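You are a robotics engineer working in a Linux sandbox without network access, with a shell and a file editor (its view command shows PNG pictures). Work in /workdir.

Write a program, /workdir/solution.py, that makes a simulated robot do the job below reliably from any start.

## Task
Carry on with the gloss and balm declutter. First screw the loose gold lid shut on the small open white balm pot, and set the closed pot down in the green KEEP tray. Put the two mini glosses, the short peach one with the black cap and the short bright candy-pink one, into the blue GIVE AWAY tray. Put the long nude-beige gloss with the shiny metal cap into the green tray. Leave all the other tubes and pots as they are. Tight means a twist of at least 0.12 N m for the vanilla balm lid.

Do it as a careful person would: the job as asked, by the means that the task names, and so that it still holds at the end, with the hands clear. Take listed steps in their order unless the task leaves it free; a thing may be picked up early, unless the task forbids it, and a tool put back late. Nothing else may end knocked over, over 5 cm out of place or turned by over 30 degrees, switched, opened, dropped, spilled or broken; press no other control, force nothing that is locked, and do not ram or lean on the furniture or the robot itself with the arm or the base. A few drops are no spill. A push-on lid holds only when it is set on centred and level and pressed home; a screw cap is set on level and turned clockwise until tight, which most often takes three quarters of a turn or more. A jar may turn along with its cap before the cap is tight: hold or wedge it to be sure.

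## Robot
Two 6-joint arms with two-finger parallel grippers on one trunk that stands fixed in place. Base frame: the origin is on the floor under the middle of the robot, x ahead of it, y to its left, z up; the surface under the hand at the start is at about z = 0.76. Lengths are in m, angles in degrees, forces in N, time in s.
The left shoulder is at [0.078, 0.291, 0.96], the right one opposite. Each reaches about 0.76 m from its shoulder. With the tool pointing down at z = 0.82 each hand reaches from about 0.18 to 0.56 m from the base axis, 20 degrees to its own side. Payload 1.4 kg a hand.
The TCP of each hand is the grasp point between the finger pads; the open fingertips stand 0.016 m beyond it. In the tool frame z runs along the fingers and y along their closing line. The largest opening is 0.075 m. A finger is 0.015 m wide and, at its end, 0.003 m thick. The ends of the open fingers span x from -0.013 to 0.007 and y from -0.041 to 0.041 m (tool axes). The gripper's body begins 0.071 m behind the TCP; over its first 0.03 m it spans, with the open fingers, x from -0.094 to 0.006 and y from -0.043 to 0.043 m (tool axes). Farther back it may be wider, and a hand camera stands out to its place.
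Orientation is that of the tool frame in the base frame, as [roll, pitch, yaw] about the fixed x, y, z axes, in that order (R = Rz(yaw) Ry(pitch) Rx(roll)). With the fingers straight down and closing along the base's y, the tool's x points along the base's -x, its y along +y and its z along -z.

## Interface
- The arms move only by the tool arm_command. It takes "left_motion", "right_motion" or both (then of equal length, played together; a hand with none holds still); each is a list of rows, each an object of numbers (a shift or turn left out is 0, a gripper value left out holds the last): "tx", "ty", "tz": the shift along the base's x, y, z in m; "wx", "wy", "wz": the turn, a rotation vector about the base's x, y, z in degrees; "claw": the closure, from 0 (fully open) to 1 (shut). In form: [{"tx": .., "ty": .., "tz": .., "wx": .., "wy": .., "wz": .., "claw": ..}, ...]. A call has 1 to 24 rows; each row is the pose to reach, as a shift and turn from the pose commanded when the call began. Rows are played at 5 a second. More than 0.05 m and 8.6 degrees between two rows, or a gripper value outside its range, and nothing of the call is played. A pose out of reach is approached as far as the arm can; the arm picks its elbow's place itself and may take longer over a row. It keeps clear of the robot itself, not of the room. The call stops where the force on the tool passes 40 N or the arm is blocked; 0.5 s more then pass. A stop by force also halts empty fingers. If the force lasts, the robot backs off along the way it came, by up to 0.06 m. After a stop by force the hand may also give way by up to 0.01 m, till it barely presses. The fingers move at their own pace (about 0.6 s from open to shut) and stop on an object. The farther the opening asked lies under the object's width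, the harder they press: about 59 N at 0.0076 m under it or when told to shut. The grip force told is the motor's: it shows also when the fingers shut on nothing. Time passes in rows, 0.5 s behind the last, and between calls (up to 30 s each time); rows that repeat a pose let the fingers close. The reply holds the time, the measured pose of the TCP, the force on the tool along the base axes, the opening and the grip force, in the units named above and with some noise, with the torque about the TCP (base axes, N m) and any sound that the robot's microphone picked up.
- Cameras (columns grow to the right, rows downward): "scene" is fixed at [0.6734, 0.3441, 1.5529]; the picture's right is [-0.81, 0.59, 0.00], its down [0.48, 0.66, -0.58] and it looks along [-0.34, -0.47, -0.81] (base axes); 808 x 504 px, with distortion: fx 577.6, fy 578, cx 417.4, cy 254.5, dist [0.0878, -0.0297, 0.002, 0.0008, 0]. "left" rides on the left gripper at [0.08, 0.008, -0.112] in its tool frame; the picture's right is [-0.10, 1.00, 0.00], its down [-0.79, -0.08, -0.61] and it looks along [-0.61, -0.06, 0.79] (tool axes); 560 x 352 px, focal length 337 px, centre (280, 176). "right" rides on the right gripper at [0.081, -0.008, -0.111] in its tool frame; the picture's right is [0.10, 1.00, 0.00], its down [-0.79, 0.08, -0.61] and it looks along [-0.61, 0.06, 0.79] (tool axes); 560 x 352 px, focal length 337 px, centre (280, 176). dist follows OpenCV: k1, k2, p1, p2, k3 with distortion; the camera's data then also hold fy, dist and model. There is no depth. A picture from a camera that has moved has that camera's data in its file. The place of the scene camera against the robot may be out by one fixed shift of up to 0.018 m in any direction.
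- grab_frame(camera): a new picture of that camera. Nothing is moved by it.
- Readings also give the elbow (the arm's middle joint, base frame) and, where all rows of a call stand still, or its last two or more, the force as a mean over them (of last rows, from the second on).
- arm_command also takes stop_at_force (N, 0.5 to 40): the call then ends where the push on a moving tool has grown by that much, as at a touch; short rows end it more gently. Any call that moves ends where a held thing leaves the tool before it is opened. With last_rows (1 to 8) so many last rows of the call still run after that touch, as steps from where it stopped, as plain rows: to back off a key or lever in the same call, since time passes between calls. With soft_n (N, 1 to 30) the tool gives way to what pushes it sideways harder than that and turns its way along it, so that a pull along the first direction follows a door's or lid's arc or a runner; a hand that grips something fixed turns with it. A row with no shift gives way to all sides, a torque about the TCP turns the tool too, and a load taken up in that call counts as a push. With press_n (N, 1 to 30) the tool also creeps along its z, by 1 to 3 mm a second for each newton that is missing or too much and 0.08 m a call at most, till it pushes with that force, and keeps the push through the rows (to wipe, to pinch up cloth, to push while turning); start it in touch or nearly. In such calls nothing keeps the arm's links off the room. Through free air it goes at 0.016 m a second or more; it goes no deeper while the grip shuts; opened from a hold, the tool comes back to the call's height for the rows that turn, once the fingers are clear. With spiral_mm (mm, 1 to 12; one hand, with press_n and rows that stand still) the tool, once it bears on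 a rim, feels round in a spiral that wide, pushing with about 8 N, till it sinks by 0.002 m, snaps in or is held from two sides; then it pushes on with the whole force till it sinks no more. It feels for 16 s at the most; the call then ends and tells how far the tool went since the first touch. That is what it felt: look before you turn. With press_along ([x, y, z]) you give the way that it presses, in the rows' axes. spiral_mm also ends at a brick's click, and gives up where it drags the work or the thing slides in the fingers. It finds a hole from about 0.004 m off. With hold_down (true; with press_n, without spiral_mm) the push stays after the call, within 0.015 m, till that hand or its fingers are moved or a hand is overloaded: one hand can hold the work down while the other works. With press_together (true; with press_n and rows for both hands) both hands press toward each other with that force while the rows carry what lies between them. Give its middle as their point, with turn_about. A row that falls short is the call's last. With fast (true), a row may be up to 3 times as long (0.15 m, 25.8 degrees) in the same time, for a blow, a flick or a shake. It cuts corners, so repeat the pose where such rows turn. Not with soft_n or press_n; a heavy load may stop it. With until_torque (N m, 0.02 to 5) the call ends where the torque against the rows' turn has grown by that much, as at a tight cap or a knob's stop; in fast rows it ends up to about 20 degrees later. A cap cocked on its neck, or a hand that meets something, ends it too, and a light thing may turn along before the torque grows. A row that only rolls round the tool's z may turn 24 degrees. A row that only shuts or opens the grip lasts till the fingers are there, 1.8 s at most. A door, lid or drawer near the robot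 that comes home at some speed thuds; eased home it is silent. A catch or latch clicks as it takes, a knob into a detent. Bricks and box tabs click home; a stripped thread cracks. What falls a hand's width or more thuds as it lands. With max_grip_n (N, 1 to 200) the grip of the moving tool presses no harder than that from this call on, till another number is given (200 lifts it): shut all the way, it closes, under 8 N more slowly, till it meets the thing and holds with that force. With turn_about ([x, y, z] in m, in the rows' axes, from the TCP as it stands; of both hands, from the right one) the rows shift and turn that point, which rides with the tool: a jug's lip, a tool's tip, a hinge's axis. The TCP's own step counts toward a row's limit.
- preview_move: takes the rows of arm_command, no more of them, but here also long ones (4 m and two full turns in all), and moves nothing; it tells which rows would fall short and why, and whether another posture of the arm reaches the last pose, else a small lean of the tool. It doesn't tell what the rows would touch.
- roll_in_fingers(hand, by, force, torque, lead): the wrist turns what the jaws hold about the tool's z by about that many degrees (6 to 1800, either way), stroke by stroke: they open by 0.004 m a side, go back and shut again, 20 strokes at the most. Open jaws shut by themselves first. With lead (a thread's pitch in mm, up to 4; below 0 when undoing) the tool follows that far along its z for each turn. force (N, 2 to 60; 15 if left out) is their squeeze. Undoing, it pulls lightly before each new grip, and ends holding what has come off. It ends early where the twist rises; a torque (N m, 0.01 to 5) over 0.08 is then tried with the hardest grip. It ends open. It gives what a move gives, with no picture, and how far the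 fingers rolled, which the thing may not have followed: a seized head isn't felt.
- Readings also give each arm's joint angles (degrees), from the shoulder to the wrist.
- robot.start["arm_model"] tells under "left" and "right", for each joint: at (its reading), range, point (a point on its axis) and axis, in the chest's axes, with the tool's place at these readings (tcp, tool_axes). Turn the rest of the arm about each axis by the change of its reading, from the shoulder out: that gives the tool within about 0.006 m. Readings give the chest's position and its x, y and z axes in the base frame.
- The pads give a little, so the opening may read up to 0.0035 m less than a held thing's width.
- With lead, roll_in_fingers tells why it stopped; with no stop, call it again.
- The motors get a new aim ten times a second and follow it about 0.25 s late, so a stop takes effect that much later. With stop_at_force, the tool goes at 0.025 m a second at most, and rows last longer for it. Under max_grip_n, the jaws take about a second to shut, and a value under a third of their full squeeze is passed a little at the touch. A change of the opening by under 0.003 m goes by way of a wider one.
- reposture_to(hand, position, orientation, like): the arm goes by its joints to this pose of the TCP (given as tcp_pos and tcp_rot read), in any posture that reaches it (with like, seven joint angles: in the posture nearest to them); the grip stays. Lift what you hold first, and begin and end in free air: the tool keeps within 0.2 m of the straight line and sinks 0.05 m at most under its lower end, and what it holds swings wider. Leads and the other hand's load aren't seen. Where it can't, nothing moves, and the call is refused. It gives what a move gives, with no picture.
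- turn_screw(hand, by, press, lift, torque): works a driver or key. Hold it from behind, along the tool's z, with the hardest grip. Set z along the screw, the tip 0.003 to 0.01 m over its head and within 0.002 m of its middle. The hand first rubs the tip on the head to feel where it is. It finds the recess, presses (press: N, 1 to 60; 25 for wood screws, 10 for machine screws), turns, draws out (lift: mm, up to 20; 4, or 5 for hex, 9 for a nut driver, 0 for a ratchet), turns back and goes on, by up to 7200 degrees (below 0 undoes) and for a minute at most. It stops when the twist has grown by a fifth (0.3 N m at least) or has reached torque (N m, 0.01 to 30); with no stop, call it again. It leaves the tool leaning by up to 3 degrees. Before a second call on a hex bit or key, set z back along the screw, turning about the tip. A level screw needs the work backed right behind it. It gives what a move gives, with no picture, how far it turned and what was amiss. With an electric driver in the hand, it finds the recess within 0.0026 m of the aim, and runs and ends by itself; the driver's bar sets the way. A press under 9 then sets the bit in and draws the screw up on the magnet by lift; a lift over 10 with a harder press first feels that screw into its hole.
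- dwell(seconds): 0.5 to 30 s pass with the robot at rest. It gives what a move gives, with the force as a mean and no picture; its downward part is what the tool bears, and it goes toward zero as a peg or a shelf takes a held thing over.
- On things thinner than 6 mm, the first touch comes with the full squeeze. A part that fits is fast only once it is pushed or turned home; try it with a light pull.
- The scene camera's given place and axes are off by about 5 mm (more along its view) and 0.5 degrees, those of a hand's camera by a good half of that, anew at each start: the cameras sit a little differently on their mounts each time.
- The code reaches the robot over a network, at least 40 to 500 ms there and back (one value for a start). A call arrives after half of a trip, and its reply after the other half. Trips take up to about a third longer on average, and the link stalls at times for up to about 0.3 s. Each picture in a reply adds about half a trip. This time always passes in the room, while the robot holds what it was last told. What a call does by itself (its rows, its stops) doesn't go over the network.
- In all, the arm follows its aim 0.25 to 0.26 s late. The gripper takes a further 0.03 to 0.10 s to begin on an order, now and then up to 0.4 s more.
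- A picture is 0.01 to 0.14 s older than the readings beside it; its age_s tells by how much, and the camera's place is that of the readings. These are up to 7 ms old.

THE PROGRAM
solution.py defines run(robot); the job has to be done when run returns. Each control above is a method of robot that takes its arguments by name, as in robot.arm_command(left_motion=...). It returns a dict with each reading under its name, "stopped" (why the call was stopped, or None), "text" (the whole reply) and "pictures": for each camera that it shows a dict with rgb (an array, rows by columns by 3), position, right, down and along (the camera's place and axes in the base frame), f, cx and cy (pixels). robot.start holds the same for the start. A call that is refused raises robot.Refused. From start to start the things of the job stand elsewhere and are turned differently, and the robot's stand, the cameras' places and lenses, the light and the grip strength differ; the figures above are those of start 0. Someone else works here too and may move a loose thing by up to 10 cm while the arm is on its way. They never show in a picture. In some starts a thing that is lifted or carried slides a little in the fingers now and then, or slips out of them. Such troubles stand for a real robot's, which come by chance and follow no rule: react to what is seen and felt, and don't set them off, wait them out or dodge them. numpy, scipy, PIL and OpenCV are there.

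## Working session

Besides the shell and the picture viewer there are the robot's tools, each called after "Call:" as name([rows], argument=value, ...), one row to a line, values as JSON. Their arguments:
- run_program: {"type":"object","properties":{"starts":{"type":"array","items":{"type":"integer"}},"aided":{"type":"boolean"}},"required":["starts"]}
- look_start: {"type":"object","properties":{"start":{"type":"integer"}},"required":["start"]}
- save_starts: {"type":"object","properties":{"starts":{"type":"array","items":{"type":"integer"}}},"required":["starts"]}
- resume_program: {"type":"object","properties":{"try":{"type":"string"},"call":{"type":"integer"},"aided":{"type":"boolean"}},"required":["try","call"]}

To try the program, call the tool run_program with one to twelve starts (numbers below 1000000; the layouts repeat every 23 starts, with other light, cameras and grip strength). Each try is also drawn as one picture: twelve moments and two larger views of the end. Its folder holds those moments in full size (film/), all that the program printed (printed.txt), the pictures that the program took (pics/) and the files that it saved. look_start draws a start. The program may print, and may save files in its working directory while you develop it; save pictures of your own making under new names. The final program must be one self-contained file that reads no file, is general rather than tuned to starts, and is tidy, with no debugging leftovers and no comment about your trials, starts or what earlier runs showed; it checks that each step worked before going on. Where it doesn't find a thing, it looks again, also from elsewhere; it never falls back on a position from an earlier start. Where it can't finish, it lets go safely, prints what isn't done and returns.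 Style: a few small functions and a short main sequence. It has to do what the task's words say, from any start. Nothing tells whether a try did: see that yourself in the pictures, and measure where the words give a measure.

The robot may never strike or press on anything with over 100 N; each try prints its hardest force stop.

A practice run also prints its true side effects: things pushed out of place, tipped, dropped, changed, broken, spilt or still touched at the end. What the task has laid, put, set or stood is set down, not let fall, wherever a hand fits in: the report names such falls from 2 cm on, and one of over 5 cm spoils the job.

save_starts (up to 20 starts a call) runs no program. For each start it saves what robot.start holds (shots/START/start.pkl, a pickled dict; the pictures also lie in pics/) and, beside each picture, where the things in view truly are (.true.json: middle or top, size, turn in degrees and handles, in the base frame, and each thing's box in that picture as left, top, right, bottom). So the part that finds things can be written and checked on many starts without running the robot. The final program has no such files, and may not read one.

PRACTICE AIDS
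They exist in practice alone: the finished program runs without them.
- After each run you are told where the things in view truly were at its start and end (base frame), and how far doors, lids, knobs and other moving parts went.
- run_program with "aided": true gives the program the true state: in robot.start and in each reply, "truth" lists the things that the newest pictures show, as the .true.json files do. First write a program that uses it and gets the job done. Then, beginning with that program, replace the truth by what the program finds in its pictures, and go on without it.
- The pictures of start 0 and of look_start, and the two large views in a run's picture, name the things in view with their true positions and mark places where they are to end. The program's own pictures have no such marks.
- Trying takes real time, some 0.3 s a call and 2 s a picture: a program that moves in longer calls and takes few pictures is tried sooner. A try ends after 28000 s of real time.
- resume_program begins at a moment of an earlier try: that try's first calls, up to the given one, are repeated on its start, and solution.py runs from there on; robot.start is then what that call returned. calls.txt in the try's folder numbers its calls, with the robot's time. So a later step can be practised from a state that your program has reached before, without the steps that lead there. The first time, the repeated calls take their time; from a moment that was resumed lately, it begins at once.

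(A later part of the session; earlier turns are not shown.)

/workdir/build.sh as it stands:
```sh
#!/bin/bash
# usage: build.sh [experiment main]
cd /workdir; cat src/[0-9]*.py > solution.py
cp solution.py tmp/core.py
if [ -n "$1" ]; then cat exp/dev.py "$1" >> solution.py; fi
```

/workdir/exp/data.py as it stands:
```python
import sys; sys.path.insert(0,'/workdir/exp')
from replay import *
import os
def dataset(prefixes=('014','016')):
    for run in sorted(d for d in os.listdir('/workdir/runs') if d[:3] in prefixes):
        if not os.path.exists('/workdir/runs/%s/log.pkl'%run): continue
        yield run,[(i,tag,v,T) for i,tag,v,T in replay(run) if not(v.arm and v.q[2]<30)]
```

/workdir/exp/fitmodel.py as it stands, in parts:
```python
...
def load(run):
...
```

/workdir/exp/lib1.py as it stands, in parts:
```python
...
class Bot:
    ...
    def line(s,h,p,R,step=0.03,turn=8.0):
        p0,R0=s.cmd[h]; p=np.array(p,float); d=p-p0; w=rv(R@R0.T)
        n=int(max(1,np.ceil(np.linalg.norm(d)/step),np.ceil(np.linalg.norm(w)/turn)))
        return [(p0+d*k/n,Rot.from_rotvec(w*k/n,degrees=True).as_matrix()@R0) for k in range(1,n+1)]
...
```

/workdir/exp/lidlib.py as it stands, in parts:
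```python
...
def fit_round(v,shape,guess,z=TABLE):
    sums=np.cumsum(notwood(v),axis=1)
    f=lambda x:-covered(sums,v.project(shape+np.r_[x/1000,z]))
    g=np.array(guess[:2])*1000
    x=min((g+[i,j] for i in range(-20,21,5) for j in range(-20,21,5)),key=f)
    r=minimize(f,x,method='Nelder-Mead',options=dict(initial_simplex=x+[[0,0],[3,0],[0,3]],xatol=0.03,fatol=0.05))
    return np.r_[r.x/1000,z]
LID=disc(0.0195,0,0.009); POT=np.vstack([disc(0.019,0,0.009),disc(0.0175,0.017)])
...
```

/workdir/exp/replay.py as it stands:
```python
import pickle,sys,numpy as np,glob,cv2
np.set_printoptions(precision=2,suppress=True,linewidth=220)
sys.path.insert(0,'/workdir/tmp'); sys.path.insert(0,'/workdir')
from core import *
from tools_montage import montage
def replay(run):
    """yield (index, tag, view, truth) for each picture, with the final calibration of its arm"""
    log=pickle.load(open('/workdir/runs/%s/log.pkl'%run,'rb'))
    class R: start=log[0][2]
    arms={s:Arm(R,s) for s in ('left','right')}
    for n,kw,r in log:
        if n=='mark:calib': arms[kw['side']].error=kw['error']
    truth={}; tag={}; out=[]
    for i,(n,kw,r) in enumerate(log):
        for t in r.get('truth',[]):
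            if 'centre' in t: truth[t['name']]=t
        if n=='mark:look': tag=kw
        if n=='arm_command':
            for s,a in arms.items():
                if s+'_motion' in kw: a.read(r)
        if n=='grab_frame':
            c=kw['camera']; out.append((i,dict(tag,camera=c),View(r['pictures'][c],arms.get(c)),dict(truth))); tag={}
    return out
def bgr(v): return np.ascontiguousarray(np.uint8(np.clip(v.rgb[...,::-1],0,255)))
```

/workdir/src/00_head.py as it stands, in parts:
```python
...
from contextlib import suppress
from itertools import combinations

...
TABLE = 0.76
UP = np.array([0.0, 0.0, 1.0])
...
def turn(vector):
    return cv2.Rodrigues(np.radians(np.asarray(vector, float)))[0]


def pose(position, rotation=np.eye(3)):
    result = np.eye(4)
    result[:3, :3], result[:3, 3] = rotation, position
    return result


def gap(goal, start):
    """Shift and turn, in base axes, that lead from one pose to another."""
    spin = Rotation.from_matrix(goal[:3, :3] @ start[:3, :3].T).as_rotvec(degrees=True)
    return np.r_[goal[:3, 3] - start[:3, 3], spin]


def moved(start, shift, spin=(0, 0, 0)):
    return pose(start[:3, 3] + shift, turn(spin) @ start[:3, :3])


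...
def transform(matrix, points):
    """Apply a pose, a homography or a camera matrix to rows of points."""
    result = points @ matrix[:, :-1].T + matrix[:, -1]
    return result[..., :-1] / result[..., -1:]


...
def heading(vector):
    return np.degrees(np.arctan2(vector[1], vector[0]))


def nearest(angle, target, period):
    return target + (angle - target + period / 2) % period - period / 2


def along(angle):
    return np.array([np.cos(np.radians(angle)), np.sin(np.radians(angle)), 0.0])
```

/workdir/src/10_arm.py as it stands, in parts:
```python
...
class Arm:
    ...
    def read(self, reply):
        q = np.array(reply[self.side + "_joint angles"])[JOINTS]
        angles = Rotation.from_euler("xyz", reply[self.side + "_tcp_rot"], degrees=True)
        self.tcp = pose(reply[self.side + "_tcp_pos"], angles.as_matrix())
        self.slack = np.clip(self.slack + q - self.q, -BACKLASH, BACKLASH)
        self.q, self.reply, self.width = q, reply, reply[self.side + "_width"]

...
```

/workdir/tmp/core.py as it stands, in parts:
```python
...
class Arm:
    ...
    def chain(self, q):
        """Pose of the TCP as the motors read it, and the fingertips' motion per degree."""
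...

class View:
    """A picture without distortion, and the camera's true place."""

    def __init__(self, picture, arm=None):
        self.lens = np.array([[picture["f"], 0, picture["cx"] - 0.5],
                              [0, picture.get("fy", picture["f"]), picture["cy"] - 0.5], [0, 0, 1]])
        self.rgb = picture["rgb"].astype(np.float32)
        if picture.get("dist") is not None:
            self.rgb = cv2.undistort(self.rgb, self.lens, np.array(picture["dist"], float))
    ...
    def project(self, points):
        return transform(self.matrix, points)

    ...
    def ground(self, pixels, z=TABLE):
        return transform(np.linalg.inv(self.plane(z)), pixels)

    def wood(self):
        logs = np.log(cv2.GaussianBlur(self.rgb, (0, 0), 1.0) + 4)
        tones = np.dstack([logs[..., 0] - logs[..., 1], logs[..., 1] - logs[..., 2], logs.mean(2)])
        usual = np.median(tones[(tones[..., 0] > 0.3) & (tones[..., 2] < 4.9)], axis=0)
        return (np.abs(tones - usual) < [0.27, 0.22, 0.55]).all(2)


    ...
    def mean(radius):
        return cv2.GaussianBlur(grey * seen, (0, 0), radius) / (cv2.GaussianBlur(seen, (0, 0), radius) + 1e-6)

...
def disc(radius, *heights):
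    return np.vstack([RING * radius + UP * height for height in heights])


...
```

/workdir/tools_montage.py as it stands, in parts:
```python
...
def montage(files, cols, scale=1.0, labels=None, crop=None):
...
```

View /workdir/tmp/m.png

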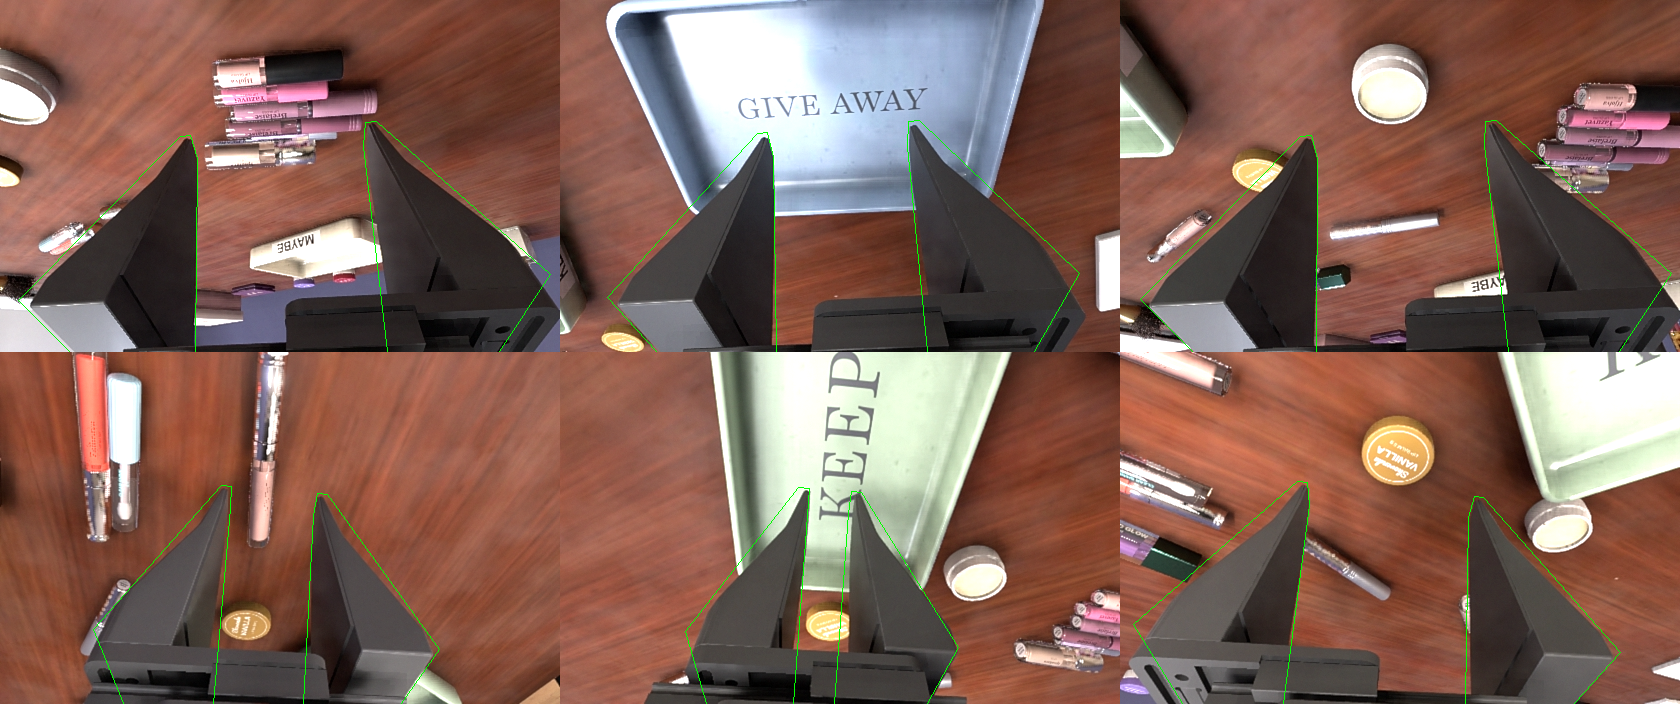

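```bash
cd /workdir; cat > exp/gauge.py <<'EOF'
from data import *
exec(open('/workdir/exp/lidlib.py').read())
FINGER=np.array([[x,y,z] for z,xs,ys in [(0.017,(-0.005,0.007),(-0.0005,0.004)),(-0.06,(-0.06,0.008),(-0.002,0.026))] for x in xs for y in ys])
def clear(v):
    m=np.ones(v.rgb.shape[:2],np.uint8)
    if v.arm:
        m[285:]=0
        for s in(1,-1): cv2.fillConvexPoly(m,cv2.convexHull(np.int32(v.project(transform(v.tool,(FINGER+[0,v.width/2,0])*[1,s,1])))),0)
    return m
def visible(v,m,pts):
    if (transform(np.linalg.inv(v.camera),pts)[:,2]<0.03).any(): return np.zeros(len(pts),bool)
    p=np.int32(np.round(v.project(pts))); ok=(p>=0).all(1)&(p<m.shape[::-1]).all(1)
    ok[ok]=m[p[ok,1],p[ok,0]]>0; return ok
if __name__=='__main__':
  G={}
  for run,D in dataset():
    for cam in('left','right','scene'):
        A=[];B=[]
        for i,tag,v,T in D:
            if tag['camera']!=cam: continue
            m=clear(v)
            for n,shape in[('vanilla balm lid',LID),('vanilla balm pot',POT)]:
                if n not in T: continue
                c=np.r_[T[n]['centre'][:2],TABLE]
                if not visible(v,m,disc(0.03,0.008)+c).all() or (v.arm and np.linalg.norm(v.camera[:3,3]-c)>0.3): continue
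                A.append(c[:2]); B.append(fit_round(v,shape,c)[:2])
        if len(A)<2: continue
        A=np.array(A);B=np.array(B)
        f=lambda x:np.r_[((A-[0.5,0])@turn(UP*x[2])[:2,:2].T+[0.5,0]+x[:2]/1000-B).ravel()*1000,x[2]/2]
        r=least_squares(f,[*np.median(B-A,axis=0)*1000,0],loss='cauchy'); x=r.x
        G[run,cam]=pose([0.5+x[0]/1000,x[1]/1000,0],turn(UP*x[2]))@pose([-0.5,0,0])
        print(run,cam,len(A),x,'med',np.median(abs(r.fun)).round(2))
  pickle.dump(G,open('/workdir/tmp/gauge.pkl','wb'))
EOF
cd exp; python3 gauge.py
```

```text
014_start17 left 4 [-2.78 -7.14  0.26] med 0.32
014_start17 right 3 [-6.38 -0.19 -0.  ] med 0.21
014_start17 scene 4 [-7.63  0.28 -0.58] med 0.12
014_start18 left 3 [-22.31  -5.76   0.49] med 0.47
014_start18 scene 4 [-17.12  12.97   0.02] med 0.06
014_start2 left 5 [-3.36  3.45  0.84] med 0.57
014_start2 right 2 [-13.71  -0.75  -0.32] med 0.37
014_start2 scene 4 [-1.05  0.8   0.28] med 0.06
014_start5 scene 4 [-9.29 -0.66 -0.53] med 0.6
014_start7 left 2 [11.51  2.5   0.5 ] med 0.11
014_start7 scene 4 [ -8.72 -12.65  -0.27] med 0.13
014_start9 left 4 [  0.67 -11.56  -4.3 ] med 1.41
014_start9 right 3 [ 1.15 -3.71 -0.  ] med 0.44
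014_start9 scene 4 [-24.92  -6.09  -0.2 ] med 0.31
016_start1 left 3 [ 1.01 -5.07 -0.  ] med 0.3
016_start1 right 4 [1.45 6.64 0.04] med 0.56
016_start1 scene 2 [-7.63 12.16 -0.19] med 0.09
016_start11 left 5 [14.44  6.33  1.2 ] med 0.29
016_start11 right 5 [-6.47  2.47  0.  ] med 0.4
016_start11 scene 2 [-12.11   4.34  -0.54] med 0.27
016_start16 left 6 [ 5.34 -1.82  0.56] med 0.29
016_start16 right 3 [-12.04   1.83   0.  ] med 0.17
016_start16 scene 2 [-22.76  18.64  -0.77] med 0.38
016_start25 left 5 [-4.22  5.23  0.84] med 0.27
016_start25 right 4 [-14.29  -0.57  -0.13] med 0.14
016_start25 scene 2 [-2.8  -1.05 -0.08] med 0.24
016_start4 left 5 [ 19.28 -10.79  -2.48] med 0.82
016_start4 right 4 [-7.85  2.71 -0.71] med 0.26
016_start4 scene 2 [-13.57  -3.37   0.59] med 0.3
016_start41 left 5 [-22.59  -6.29   0.36] med 0.6
016_start41 right 2 [6.28 5.48 0.  ] med 0.07
016_start41 scene 2 [-14.43   6.82  -0.52] med 0.2
016_start6 left 5 [11.8  -2.36  0.3 ] med 0.29
016_start6 right 3 [ 7.85  1.65 -0.  ] med 0.6
016_start6 scene 2 [-8.92  6.48 -0.11] med 0.05
016_start8 left 5 [-9.94 -0.84  0.51] med 0.25
016_start8 right 6 [-7.24  3.63  0.73] med 0.36
016_start8 scene 2 [-22.51   0.85  -0.23] med 0.13
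```

```bash
cd /workdir/exp; cat > ../tmp/a.py <<'EOF'
sys=__import__('sys'); sys.path.insert(0,'/workdir/exp')
from gauge import *
G=pickle.load(open('/workdir/tmp/gauge.pkl','rb'))
ims={'peach':[],'nude':[]}
for run,D in dataset(('016',)):
    for i,tag,v,T in D:
        if tag.get('what') in('minis','nude') and tag['h']>0.04:
            n='peach mini lip gloss' if tag['what']=='minis' else 'nude lip gloss'
            c=np.array(T[n]['centre']); ax=along(T[n]['yaw']+90); side=np.cross(UP,ax)
            s,t=np.meshgrid(np.arange(-60,90,0.25),np.arange(-30,15,0.25))
            P=transform(G[run,tag['camera']],c+(s[...,None]*ax+t[...,None]*side)/1000)
            p=np.float32(v.project(P)); w=np.median(v.rgb[v.wood()],axis=0)
            im=np.ascontiguousarray(np.uint8(np.clip(cv2.remap(v.rgb/w*[120,70,58],p[...,0],p[...,1],cv2.INTER_LINEAR),0,255))[...,::-1])
            for k in range(0,600,40): cv2.line(im,(k,170),(k,180),(0,255,255) if k!=240 else (0,0,255))
            cv2.line(im,(0,120),(20,120),(0,0,255))
            ims[n.split()[0]].append(im)
cv2.imwrite('/workdir/tmp/m.png',montage([x for p in zip(ims['peach'][:5],ims['nude'][:5]) for x in p],2,1.0))
print(T['pink mini lip gloss wand'],T['nude lip gloss wand'])
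EOF
python3 ../tmp/a.py
```

```text
{'name': 'pink mini lip gloss wand', 'centre': [0.609, 0.213, 0.766], 'size': [0.013, 0.013, 0.053], 'yaw': -39.0, 'tilt': 90, 'foot_top_z': [0.76, 0.773]} {'name': 'nude lip gloss wand', 'centre': [0.531, -0.134, 0.767], 'size': [0.013, 0.013, 0.103], 'yaw': -174.0, 'tilt': 90, 'foot_top_z': [0.76, 0.773]}
```

View /workdir/tmp/m.png

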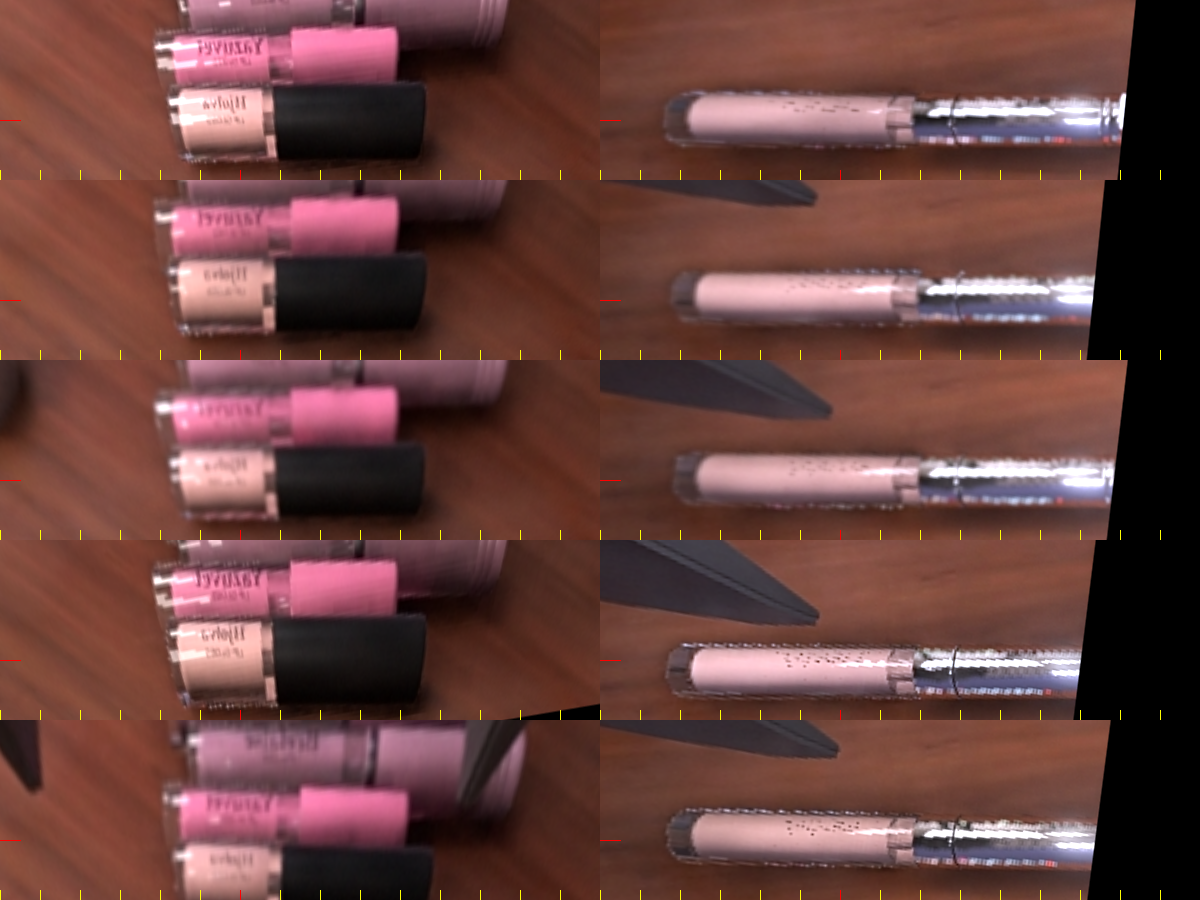

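```bash
cd /workdir/exp; cat > samples.py <<'EOF'
from gauge import *
G=pickle.load(open('/workdir/tmp/gauge.pkl','rb')); rng=np.random.default_rng(0)
def tube(n,s0,s1,r=0.002,flip=90):
    def f(T):
        c=np.array(T[n]['centre']); ax=along(T[n]['yaw']+flip)
        return c+rng.uniform(s0,s1,(40,1))/1000*ax+rng.uniform(-r,r,(40,1))*np.cross(UP,ax)+UP*0.002
    return f
def rnd(n,r0,r1,z0,z1):
    def f(T):
        a=rng.uniform(0,6.3,60); r=rng.uniform(r0,r1,60)
        return np.c_[T[n]['centre'][0]+r*np.cos(a),T[n]['centre'][1]+r*np.sin(a),TABLE+rng.uniform(z0,z1,60)]
    return f
def tray(n):
    return lambda T: np.r_[T[n]['centre'][:2],TABLE+0.024]+(rng.uniform(-1,1,(150,3))*[0.075,0.048,0])@turn(UP*T[n]['yaw']).T
PARTS=dict(black=tube('peach mini lip gloss',13,41),peach=tube('peach mini lip gloss',-12,3),pinkcap=tube('pink mini lip gloss',17,36),pinkcore=tube('pink mini lip gloss',-14,3),
 rose=tube('dusty rose lip gloss',-20,40),plum=tube('plum lip gloss',-20,40),nude=tube('nude lip gloss',-32,8),chrome=tube('nude lip gloss',24,66),pearl=tube('pearl lip oil',-15,5),coral=tube('coral lip gloss',-30,10),orchid=tube('orchid shimmer lip gloss',-20,5),
 gold=rnd('vanilla balm lid',0,0.016,0.002,0.009),balm=rnd('vanilla balm pot',0,0.011,0.016,0.017),pot=rnd('vanilla balm pot',0.012,0.015,0.002,0.017),green=tray('keep tray'),blue=tray('give away tray'),
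 wood=rnd('vanilla balm lid',0.034,0.05,0,0),wood2=rnd('nude lip gloss',0.05,0.06,0,0))
def tones(v):
    logs=np.log(cv2.GaussianBlur(v.rgb,(0,0),0.7)+4); t=np.dstack([logs[...,0]-logs[...,1],logs[...,1]-logs[...,2],logs.mean(2)])
    return t-np.median(t[v.wood()],axis=0)
if __name__=='__main__':
  S={k:[] for k in PARTS}
  for run,D in dataset():
    for i,tag,v,T in D:
        if (run,tag['camera']) not in G or (run=='014_start9' and tag['camera']=='left') or (run=='016_start4' and tag['camera']=='left'): continue
        m=clear(v); t=tones(v)
        for k,f in PARTS.items():
            try: P=transform(G[run,tag['camera']],f(T))
            except KeyError: continue
            if v.arm and np.linalg.norm(P.mean(0)-v.camera[:3,3])>0.28: continue
            ok=visible(v,m,P); p=np.int32(np.round(v.project(P[ok])))
            if ok.sum()>20: S[k].append((run,i,tag['camera'],t[p[:,1],p[:,0]]))
  pickle.dump(S,open('/workdir/tmp/samples.pkl','wb'))
  for k,L in S.items():
    for sc in(0,1):
        X=[x[3] for x in L if (x[2]=='scene')==sc]
        if X: A=np.vstack(X); print('%-9s'%k,'scene' if sc else 'hand ',len(X),*[np.percentile(A[:,j],[5,25,50,75,95]) for j in range(3)])
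EOF
python3 samples.py
```

```text
black     hand  41 [-0.48 -0.45 -0.43 -0.4  -0.33] [-0.28 -0.24 -0.21 -0.19 -0.14] [-1.39 -1.25 -1.11 -0.94 -0.56]
black     scene 20 [-0.42 -0.39 -0.37 -0.34 -0.22] [-0.31 -0.27 -0.23 -0.2  -0.17] [-0.93 -0.75 -0.6  -0.45  0.05]
peach     hand  55 [-0.28 -0.25 -0.24 -0.22 -0.19] [-0.21 -0.19 -0.17 -0.16 -0.13] [0.52 0.68 0.8  0.91 1.06]
peach     scene 20 [-0.29 -0.26 -0.24 -0.21 -0.16] [-0.24 -0.21 -0.18 -0.16 -0.13] [0.55 0.83 0.96 1.03 1.1 ]
pinkcap   hand  43 [0.09 0.15 0.17 0.19 0.23] [-0.54 -0.5  -0.47 -0.45 -0.41] [0.06 0.36 0.52 0.63 0.81]
pinkcap   scene 20 [-0.04  0.03  0.06  0.1   0.13] [-0.53 -0.49 -0.45 -0.4  -0.35] [0.71 0.85 0.94 1.   1.05]
pinkcore  hand  55 [-0.07  0.06  0.09  0.12  0.14] [-0.5  -0.46 -0.43 -0.4  -0.32] [0.23 0.46 0.59 0.73 0.9 ]
pinkcore  scene 20 [-0.14 -0.02  0.02  0.05  0.11] [-0.49 -0.45 -0.39 -0.34 -0.24] [0.26 0.62 0.8  0.88 0.96]
rose      hand  46 [-0.23 -0.16 -0.14 -0.12 -0.1 ] [-0.39 -0.36 -0.34 -0.32 -0.28] [-0.09  0.24  0.38  0.52  0.69]
rose      scene 16 [-0.22 -0.19 -0.17 -0.14 -0.09] [-0.4  -0.37 -0.34 -0.3  -0.25] [0.27 0.49 0.65 0.76 0.88]
plum      hand  42 [-0.18 -0.1  -0.06 -0.    0.04] [-0.44 -0.38 -0.34 -0.31 -0.27] [-0.26  0.03  0.17  0.29  0.52]
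plum      scene 12 [-0.19 -0.13 -0.1  -0.07 -0.01] [-0.43 -0.37 -0.33 -0.28 -0.23] [0.13 0.27 0.4  0.52 0.61]
nude      hand  56 [-0.38 -0.29 -0.27 -0.24 -0.22] [-0.25 -0.22 -0.2  -0.19 -0.15] [0.35 0.68 0.87 1.02 1.17]
nude      scene 20 [-0.31 -0.29 -0.24 -0.19 -0.08] [-0.21 -0.18 -0.16 -0.12 -0.06] [0.15 0.65 0.84 0.97 1.08]
chrome    hand  48 [-0.52 -0.5  -0.47 -0.45 -0.41] [-0.47 -0.33 -0.26 -0.24 -0.2 ] [-0.04  0.43  0.8   1.16  1.33]
chrome    scene 20 [-0.47 -0.43 -0.39 -0.33 -0.2 ] [-0.27 -0.22 -0.19 -0.16 -0.11] [0.25 0.53 0.79 0.97 1.12]
pearl     hand  43 [-0.37 -0.33 -0.32 -0.3  -0.27] [-0.16 -0.13 -0.11 -0.09 -0.07] [0.4  0.6  0.76 0.93 1.08]
pearl     scene 8 [-0.36 -0.35 -0.31 -0.28 -0.24] [-0.18 -0.15 -0.13 -0.11 -0.07] [0.53 0.79 0.87 0.98 1.04]
coral     hand  35 [0.05 0.26 0.31 0.35 0.38] [-0.18 -0.12 -0.09 -0.08 -0.06] [0.32 0.6  0.7  0.77 0.86]
coral     scene 19 [-0.51 -0.19  0.05  0.19  0.32] [-0.34 -0.26 -0.16 -0.11 -0.06] [0.03 0.29 0.46 0.61 0.87]
orchid    hand  14 [-0.23 -0.22 -0.2  -0.19 -0.15] [-0.66 -0.64 -0.63 -0.61 -0.16] [0.08 0.34 0.5  0.57 0.71]
gold      hand  120 [-0.44 -0.37 -0.31 -0.28 -0.25] [-0.15 -0.03  0.13  0.25  0.33] [0.49 0.66 0.84 0.99 1.19]
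gold      scene 20 [-0.45 -0.35 -0.32 -0.28 -0.2 ] [-0.09 -0.02  0.05  0.16  0.29] [0.68 0.88 1.02 1.1  1.2 ]
balm      hand  95 [-0.49 -0.46 -0.44 -0.42 -0.4 ] [-0.11 -0.08 -0.06 -0.04 -0.01] [0.98 1.07 1.15 1.25 1.39]
balm      scene 20 [-0.46 -0.45 -0.42 -0.37 -0.32] [-0.19 -0.09 -0.06 -0.04  0.01] [0.06 1.07 1.16 1.23 1.3 ]
pot       hand  101 [-0.5  -0.46 -0.44 -0.42 -0.39] [-0.24 -0.18 -0.09 -0.05 -0.01] [0.39 0.9  1.05 1.18 1.34]
pot       scene 20 [-0.47 -0.44 -0.42 -0.36 -0.33] [-0.22 -0.16 -0.1  -0.06 -0.02] [0.34 0.95 1.09 1.19 1.29]
green     hand  44 [-0.65 -0.62 -0.6  -0.59 -0.55] [-0.21 -0.16 -0.14 -0.11 -0.07] [0.49 0.82 1.02 1.14 1.31]
green     scene 20 [-0.61 -0.57 -0.53 -0.48 -0.45] [-0.19 -0.15 -0.13 -0.1  -0.05] [0.08 0.73 1.01 1.13 1.25]
blue      hand  28 [-0.67 -0.65 -0.61 -0.56 -0.53] [-0.43 -0.4  -0.36 -0.31 -0.26] [0.27 0.79 0.98 1.14 1.37]
blue      scene 20 [-0.62 -0.59 -0.53 -0.46 -0.42] [-0.4  -0.36 -0.32 -0.27 -0.21] [-0.36  0.49  0.85  0.98  1.11]
wood      hand  121 [-0.08 -0.05 -0.03  0.    0.06] [-0.06 -0.02  0.    0.03  0.09] [-0.31 -0.09  0.04  0.15  0.27]
wood      scene 20 [-0.09 -0.06 -0.03  0.    0.08] [-0.07 -0.04 -0.02  0.01  0.06] [-0.06  0.07  0.15  0.22  0.29]
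wood2     hand  62 [-0.35 -0.04  0.01  0.05  0.1 ] [-0.16 -0.03  0.01  0.04  0.09] [-0.31 -0.07  0.05  0.15  0.39]
wood2     scene 20 [-0.27 -0.08 -0.01  0.04  0.1 ] [-0.13 -0.07 -0.02  0.02  0.07] [-0.28 -0.02  0.12  0.26  0.39]
```

```bash
cd /workdir; python3 - <<'EOF'
s=open('src/20_view.py').read()
a=s.index("    def wood(self)")
s=s[:a]+'''    @cached_property
    def tones(self):
        """Logs of red over green, green over blue and brightness, all against those of the wood."""
        logs = np.log(cv2.GaussianBlur(self.rgb, (0, 0), 0.8) + 4)
        tones = np.dstack([logs[..., 0] - logs[..., 1], logs[..., 1] - logs[..., 2], logs.mean(2)])
        return tones - np.median(tones[(tones[..., 0] > 0.3) & (tones[..., 2] < 4.9)], axis=0)

    def wood(self):
        return (np.abs(self.tones) < [0.27, 0.22, 0.55]).all(2)

    @cached_property
    def clear(self):
        """Pixels that the gripper does not cover."""
        mask = np.ones(self.rgb.shape[:2], np.float32)
        for side in (1, -1) if self.arm else ():
            corners = self.project(transform(self.tool, (FINGER + [0, self.width / 2, 0]) * [1, side, 1]))
            cv2.fillConvexPoly(mask, cv2.convexHull(np.int32(corners)), 0)
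            mask[285:] = 0
        return mask

    @cached_property
    def odds(self):
        odds = {name: (1 + np.sum(((self.tones - np.float32(middle)) / np.float32(spread)) ** 2, axis=2) / 8) ** -6
                for name, (middle, spread) in COLOURS.items()}
        total = sum(odds.values()) + 0.003
        return {name: self.clear * value / total for name, value in odds.items()}

    def share(self, colours):
        """How surely each pixel has one of some colours."""
        return sum(self.odds[name] for name in colours.split())


'''
s=s.replace('''class View:''','''FINGER = np.array([[x, y, z] for z, xs, ys in [(0.017, (-0.005, 0.007), (0, 0.0045)), (-0.06, (-0.06, 0.008), (-0.001, 0.026))]
                   for x in xs for y in ys])
# Middle and spread of each colour's tones.
COLOURS = {"wood": ([0.0, 0.0, -0.1], [0.10, 0.07, 0.45]),
           "black": ([-0.42, -0.21, -1.0], [0.07, 0.06, 0.38]),
           "white": ([-0.44, -0.19, 0.9], [0.05, 0.05, 0.40]),
           "cream": ([-0.43, -0.06, 1.15], [0.04, 0.04, 0.20]),
           "gold": ([-0.30, 0.17, 0.75], [0.07, 0.11, 0.35]),
           "beige": ([-0.25, -0.19, 0.8], [0.045, 0.035, 0.25]),
           "pearl": ([-0.32, -0.10, 0.8], [0.03, 0.025, 0.25]),
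           "candy": ([0.12, -0.45, 0.6], [0.08, 0.06, 0.35]),
           "mauve": ([-0.13, -0.35, 0.3], [0.06, 0.05, 0.35]),
           "green": ([-0.59, -0.13, 0.85], [0.055, 0.045, 0.45]),
           "blue": ([-0.60, -0.37, 0.85], [0.065, 0.055, 0.45])}


class View:''')
open('src/20_view.py','w').write(s)
s=open('src/00_head.py').read()
s=s.replace("from itertools","from dataclasses import dataclass\nfrom functools import cached_property\nfrom itertools")
open('src/00_head.py','w').write(s)
EOF
cat > src/40_things.py <<'EOF'
# ---------------------------------------------------------------- finding things

RING = np.array([along(angle) for angle in range(0, 360, 10)])


def disc(radius, *heights):
    return np.vstack([RING * radius + UP * height for height in heights])


def rod(radius, *ends):
    return np.vstack([RING[::2, [2, 0, 1]] * radius + [end, 0, 0.007] for end in ends])


def slab(length, width, height):
    return RING * 0.012 + np.sign(RING + 1e-6) * [length / 2 - 0.012, width / 2 - 0.012, 0] + UP * height


@dataclass(eq=False)
class Thing:
    """Convex parts by their colours, and a halo into which the first colours must not run on."""
    name: str
    parts: list
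    halo: np.ndarray
    turns: tuple = ()
    width: float = 0.0


POT_BODY = np.vstack([disc(0.019, 0, 0.009), disc(0.0175, 0.017)])
TRAY_BODY = np.vstack([slab(0.160, 0.105, 0), slab(0.170, 0.115, 0.028)])
LID = Thing("lid", [("gold", disc(0.0195, 0, 0.009))], disc(0.028, 0, 0.009), width=0.039)
POT = Thing("open pot", [("cream white", POT_BODY), ("cream", disc(0.009, 0.016))], disc(0.027, 0, 0.017), width=0.038)
CLOSED = Thing("closed pot", [("gold", disc(0.0195, 0.0105, 0.0195))], disc(0.028, 0.0105, 0.0195), width=0.039)
PEACH = Thing("peach mini gloss", [("beige", rod(0.005, -0.029, -0.008)), ("black", rod(0.0068, -0.005, 0.031))],
              rod(0.005, -0.043, 0.006), (0, 180), 0.062)
PINK = Thing("pink mini gloss", [("candy", rod(0.0058, -0.028, 0.028))], rod(0.0058, -0.042, 0.042), (0,), 0.060)
NUDE = Thing("nude gloss", [("beige", rod(0.005, -0.052, -0.001)), ("white blue black green", rod(0.006, 0.004, 0.055))],
             rod(0.005, -0.066, 0.014), (0, 180), 0.014)
KEEP = Thing("green tray", [("green", TRAY_BODY)], slab(0.21, 0.155, 0.014), (0, 60, 120))
GIVE = Thing("blue tray", [("blue", TRAY_BODY)], slab(0.21, 0.155, 0.014), (0, 60, 120))


def covered(sums, pixels):
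    """Sum of a score over the convex hull of some pixels, from its sums along the rows."""
    start = cv2.convexHull(np.float32(pixels))[:, 0].astype(float)
    edge = np.roll(start, 1, axis=0) - start
    top, bottom = np.clip([start[:, 1].min(), start[:, 1].max()], 0, len(sums) - 1)
    rows = top + (bottom - top) * (np.arange(48) + 0.5) / 48
    share = (rows[:, None] - start[:, 1]) / (edge[:, 1] + 1e-9)
    columns, hit = start[:, 0] + share * edge[:, 0], (share >= 0) & (share <= 1)
    sides = columns.min(1, where=hit, initial=1e4), columns.max(1, where=hit, initial=-1e4)
    left, right = (map_coordinates(sums, [rows, side - 0.5], order=1, mode="nearest") for side in sides)
    return (right - left).mean() * (bottom - top)


def align(view, outlines, place, turning, step=0.004):
    """Shift a level pose till its outlines cover the most of their scores."""
    def shifted(x):
        return moved(place, [x[0] * step, x[1] * step, 0], UP * x[2] * 8 if turning else (0, 0, 0))

    def loss(x):
        return -sum(covered(sums, view.project(transform(shifted(x), corners))) for sums, corners in outlines)

    count = 3 if turning else 2
    options = {"initial_simplex": np.eye(count + 1, count) - 0.3, "xatol": 0.015, "fatol": np.inf, "maxfev": 150}
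    return shifted(minimize(loss, np.zeros(count), method="Nelder-Mead", options=options).x)


def outlines_of(view, thing):
    """Each part's score speaks for its own colours and against all others but glare."""
    return [(np.cumsum(view.share(colours) + view.share(colours + " white cream").clip(max=view.clear) - view.clear, axis=1),
             corners) for colours, corners in thing.parts]


def likeness(view, thing, place):
    """Above 1 where enough of a thing is in view and has its colours."""
    def sums(image, corners):
        return covered(np.cumsum(image, axis=1), view.project(transform(place, corners)))

    marks = []
    for colours, corners in thing.parts:
        area = cv2.contourArea(cv2.convexHull(np.float32(view.project(transform(place, corners)))))
        seen = sums(view.clear, corners) + 1e-6
        marks += [sums(view.share(colours), corners) / seen / 0.4, seen / area / 0.3 if marks else seen / area / 0.5]
    colours, corners = thing.parts[0]
    spilt, around = (sums(image, thing.halo) - sums(image, corners) for image in (view.share(colours), view.clear))
    return min(*marks, 2 - spilt / (around + 1e-6) / 0.3)


def guesses(view, thing):
    """Poses suggested by the patches of a thing's first colours that are about its size."""
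    colours, corners = thing.parts[0]
    middle, size = (corners.min(0) + corners.max(0)) / 2, np.ptp(corners[:, 0])
    patches = cv2.morphologyEx(np.uint8(view.share(colours) > 0.5), cv2.MORPH_OPEN, np.ones((3, 3)))
    _, labels, stats, _ = cv2.connectedComponentsWithStats(cv2.morphologyEx(patches, cv2.MORPH_CLOSE, np.ones((7, 7))))
    for label in 1 + np.argsort(-stats[1:, cv2.CC_STAT_AREA])[:25]:
        points = view.ground(np.argwhere(labels == label)[:, ::-1], TABLE + middle[2])
        centre, (spreads, axes) = points.mean(0), np.linalg.eigh(np.cov(points.T))
        if 0.12 < centre[0] < 0.8 and abs(centre[1]) < 0.52 and 0.35 < np.sqrt(12 * spreads[1]) / size < 1.8:
            for angle in np.add(thing.turns or [0], heading(axes[:, 1])):
                yield pose([*centre, TABLE], turn(UP * angle)) @ pose([-middle[0], 0, 0])


def detect(view, thing, expected=None):
    """The pose of a thing in a picture, or None."""
    outlines, best, best_mark = outlines_of(view, thing), None, 1.0
    for guess in chain([] if expected is None else [expected], guesses(view, thing)):
        place = align(view, outlines, guess, thing.turns, step=np.ptp(thing.halo[:, 1]) / 12 + 0.002)
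        mark = likeness(view, thing, place)
        if mark > best_mark:
            best, best_mark = place, mark
        if best_mark > 1.6:
            break
    return best


EOF
sed -i 's/from itertools import combinations/from itertools import chain, combinations/' src/00_head.py; ./build.sh
cat > exp/evaldet.py <<'EOF'
from data import *
from gauge import visible
import core,time
G=pickle.load(open('/workdir/tmp/gauge.pkl','rb'))
TH={'lid':(core.LID,'vanilla balm lid',0,0),'pot':(core.POT,'vanilla balm pot',0,0),'peach':(core.PEACH,'peach mini lip gloss',0.014,90),'pink':(core.PINK,'pink mini lip gloss',0.009,90),'nude':(core.NUDE,'nude lip gloss',0.016,90),'keep':(core.KEEP,'keep tray',0,0),'give':(core.GIVE,'give away tray',0,0)}
def true_pose(k,T):
    th,n,s,d=TH[k]
    if n not in T: return None
    return pose([*T[n]['centre'][:2],TABLE],turn(UP*(T[n]['yaw']+d)))@pose([s,0,0])
if __name__=='__main__':
  keys=sys.argv[1].split(',') if len(sys.argv)>1 else list(TH); R={k:[] for k in keys}; bad=[]
  for run,D in dataset(sys.argv[2].split(',') if len(sys.argv)>2 else ('016',)):
    for i,tag,v,T in D:
        for k in keys:
            th=TH[k][0]; tp=true_pose(k,T); tp=true_pose(k,D[-1][3]) if tp is None else tp
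            g=G.get((run,tag['camera']),np.eye(4)); tp=g@tp
            t0=time.time(); p=detect(v,th); dt=time.time()-t0
            pts=transform(tp,np.vstack([c for _,c in th.parts])); vis=visible(v,v.clear,pts).mean(); dist=np.linalg.norm(tp[:3,3]-v.camera[:3,3])
            if p is None: res='miss' if vis>0.9 else 'none'; e=None;m=0
            else:
                e=gap(np.linalg.inv(tp)@p,np.eye(4))[[0,1,5]]*[1000,1000,1]; e[2]=nearest(e[2],0,180) if th.turns else 0; m=likeness(v,th,p)
                res='ok' if np.hypot(*e[:2])<12 and abs(e[2])<12 else 'WRONG'
            R[k].append((res,tag['camera'],tag.get('what'),e,m,dt,dist))
            if res=='WRONG' or (res=='miss' and (dist<0.3 or not v.arm)):
                im=bgr(v)
                for q,col in((tp,(0,255,0)),(p,(0,0,255))):
                    if q is not None and (transform(np.linalg.inv(v.camera)@q,th.halo)[:,2]>0.02).all():
                        for _,c in th.parts: cv2.polylines(im,[cv2.convexHull(np.int32(v.project(transform(q,c))))],True,col)
                cv2.putText(im,'%s %s %s %d %.2f'%(k,res,run[4:],i,m if p is not None else likeness(v,th,tp)),(5,20),0,0.7,(0,255,255),2); bad.append(cv2.resize(im,(560,352)))
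        for c in('odds','tones'): v.__dict__.pop(c,None)
  from collections import Counter
  for k in keys:
    print(k,'scene',dict(Counter(r[0] for r in R[k] if r[1]=='scene')),'hand',dict(Counter(r[0] for r in R[k] if r[1]!='scene')),'t %.2f'%np.mean([r[5] for r in R[k]]),'wrong marks',np.array([r[4] for r in R[k] if r[0]=='WRONG']))
    for nm,sel in(('scene',lambda r:r[1]=='scene'),('close',lambda r:r[1]!='scene' and r[6]<0.21)):
        E=np.array([r[3] for r in R[k] if r[0]=='ok' and sel(r)]); M=[r[4] for r in R[k] if r[0]=='ok' and sel(r)]
        if len(E): print('   ',nm,len(E),'med',np.median(E,0),'p90 abs',np.percentile(abs(E),90,axis=0),'marks',np.percentile(M,[0,10,50]))
  print(len(bad))
  if bad: cv2.imwrite('/workdir/tmp/m.png',montage(bad[:: max(1,len(bad)//16)][:16],4,0.75))
EOF
cd exp; time python3 evaldet.py
```

```text
lid scene {'ok': 6, 'miss': 2} hand {'none': 78, 'ok': 142, 'WRONG': 4} t 0.08 wrong marks [1.48 1.18 1.22 1.13]
    scene 6 med [1.21 0.76 0.  ] p90 abs [2.12 1.58 0.  ] marks [1.56 1.56 1.81]
    close 27 med [ 0.21 -0.76  0.  ] p90 abs [1.41 1.5  0.  ] marks [1.49 1.96 1.98]
pot scene {'ok': 7, 'WRONG': 1} hand {'none': 119, 'ok': 99, 'miss': 6} t 0.05 wrong marks [1.72]
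    scene 7 med [-0.15  0.35  0.  ] p90 abs [2.62 2.44 0.  ] marks [1.03 1.56 1.93]
    close 27 med [0.22 0.23 0.  ] p90 abs [1.36 1.96 0.  ] marks [1.25 1.59 1.96]
peach scene {'miss': 2, 'ok': 6} hand {'ok': 62, 'none': 144, 'miss': 12, 'WRONG': 6} t 0.06 wrong marks [1.02 1.33 1.53 1.17 1.24 1.49]
    scene 6 med [4.84 0.35 1.04] p90 abs [6.79 2.15 1.82] marks [1.04 1.09 1.26]
    close 23 med [ 0.1  -2.32  0.13] p90 abs [3.47 4.58 2.45] marks [1.1  1.45 1.7 ]
pink scene {'ok': 8} hand {'ok': 69, 'none': 139, 'WRONG': 14, 'miss': 2} t 0.01 wrong marks [1.95 1.9  1.32 1.86 1.94 2.   1.99 1.95 1.83 1.76 1.93 1.1  1.86 1.81]
    scene 8 med [ 7.37 -1.05  0.93] p90 abs [9.87 1.96 1.5 ] marks [1.86 1.86 1.91]
    close 23 med [ 3.33 -3.67  0.24] p90 abs [5.68 5.86 3.22] marks [1.09 1.48 1.77]
nude scene {'ok': 8} hand {'ok': 71, 'none': 111, 'WRONG': 40, 'miss': 2} t 0.07 wrong marks [1.04 1.13 1.21 1.18 1.23 1.15 1.32 1.36 1.07 1.17 1.09 1.21 1.03 1.17 1.19 1.14 1.09 1.15 1.56 1.15 1.17 1.23 1.13 1.06 1.13 1.12 1.12 1.16 1.08 1.18 1.17 1.22 1.07 1.14 1.12 1.17 1.19 1.15 1.16 1.21]
    scene 8 med [4.85 1.74 0.79] p90 abs [5.28 3.23 1.74] marks [1.23 1.27 1.35]
    close 16 med [ 2.35 -1.37  1.68] p90 abs [3.23 2.7  2.25] marks [1.72 1.76 1.83]
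keep scene {'ok': 8} hand {'ok': 34, 'WRONG': 14, 'none': 176} t 0.02 wrong marks [1.1  1.18 1.33 1.36 1.04 1.11 1.19 1.58 1.24 1.35 1.17 1.15 1.09 1.11]
    scene 8 med [0.72 3.92 0.49] p90 abs [5.82 4.32 0.8 ] marks [1.21 1.48 1.73]
    close 4 med [0.21 3.46 0.56] p90 abs [7.56 4.01 1.55] marks [1.   1.05 1.18]
give scene {'ok': 8} hand {'ok': 24, 'none': 192, 'WRONG': 8} t 0.02 wrong marks [1.23 1.37 1.11 1.3  1.13 1.25 1.45 1.5 ]
    scene 8 med [1.19 1.52 0.35] p90 abs [4.52 7.03 0.76] marks [1.6  1.71 1.87]
    close 8 med [ 1.61  1.07 -0.51] p90 abs [4.86 3.29 1.38] marks [1.06 1.26 1.61]
94/workdir/tmp/core.py:532: RuntimeWarning: divide by zero encountered in scalar divide
  marks += [sums(view.share(colours), corners) / seen / 0.4, seen / area / 0.3 if marks else seen / area / 0.5]

real	1m16.896s
user	1m17.132s
sys	0m0.543s
```

```bash
cd /workdir; ls -la tmp/m.png src; wc -l solution.py
```

```text
-rw-r--r-- 1 agent agent 2250689 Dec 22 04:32 tmp/m.png

src:
total 44
drwxr-xr-x 2 agent agent 4096 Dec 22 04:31 .
drwxr-xr-x 9 agent agent 4096 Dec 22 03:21 ..
-rw-r--r-- 1 agent agent 2174 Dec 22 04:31 00_head.py
-rw-r--r-- 1 agent agent 9314 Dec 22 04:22 10_arm.py
-rw-r--r-- 1 agent agent 3994 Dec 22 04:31 20_view.py
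-rw-r--r-- 1 agent agent 6242 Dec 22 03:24 30_calib.py
-rw-r--r-- 1 agent agent 5815 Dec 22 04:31 40_things.py
564 solution.py
```

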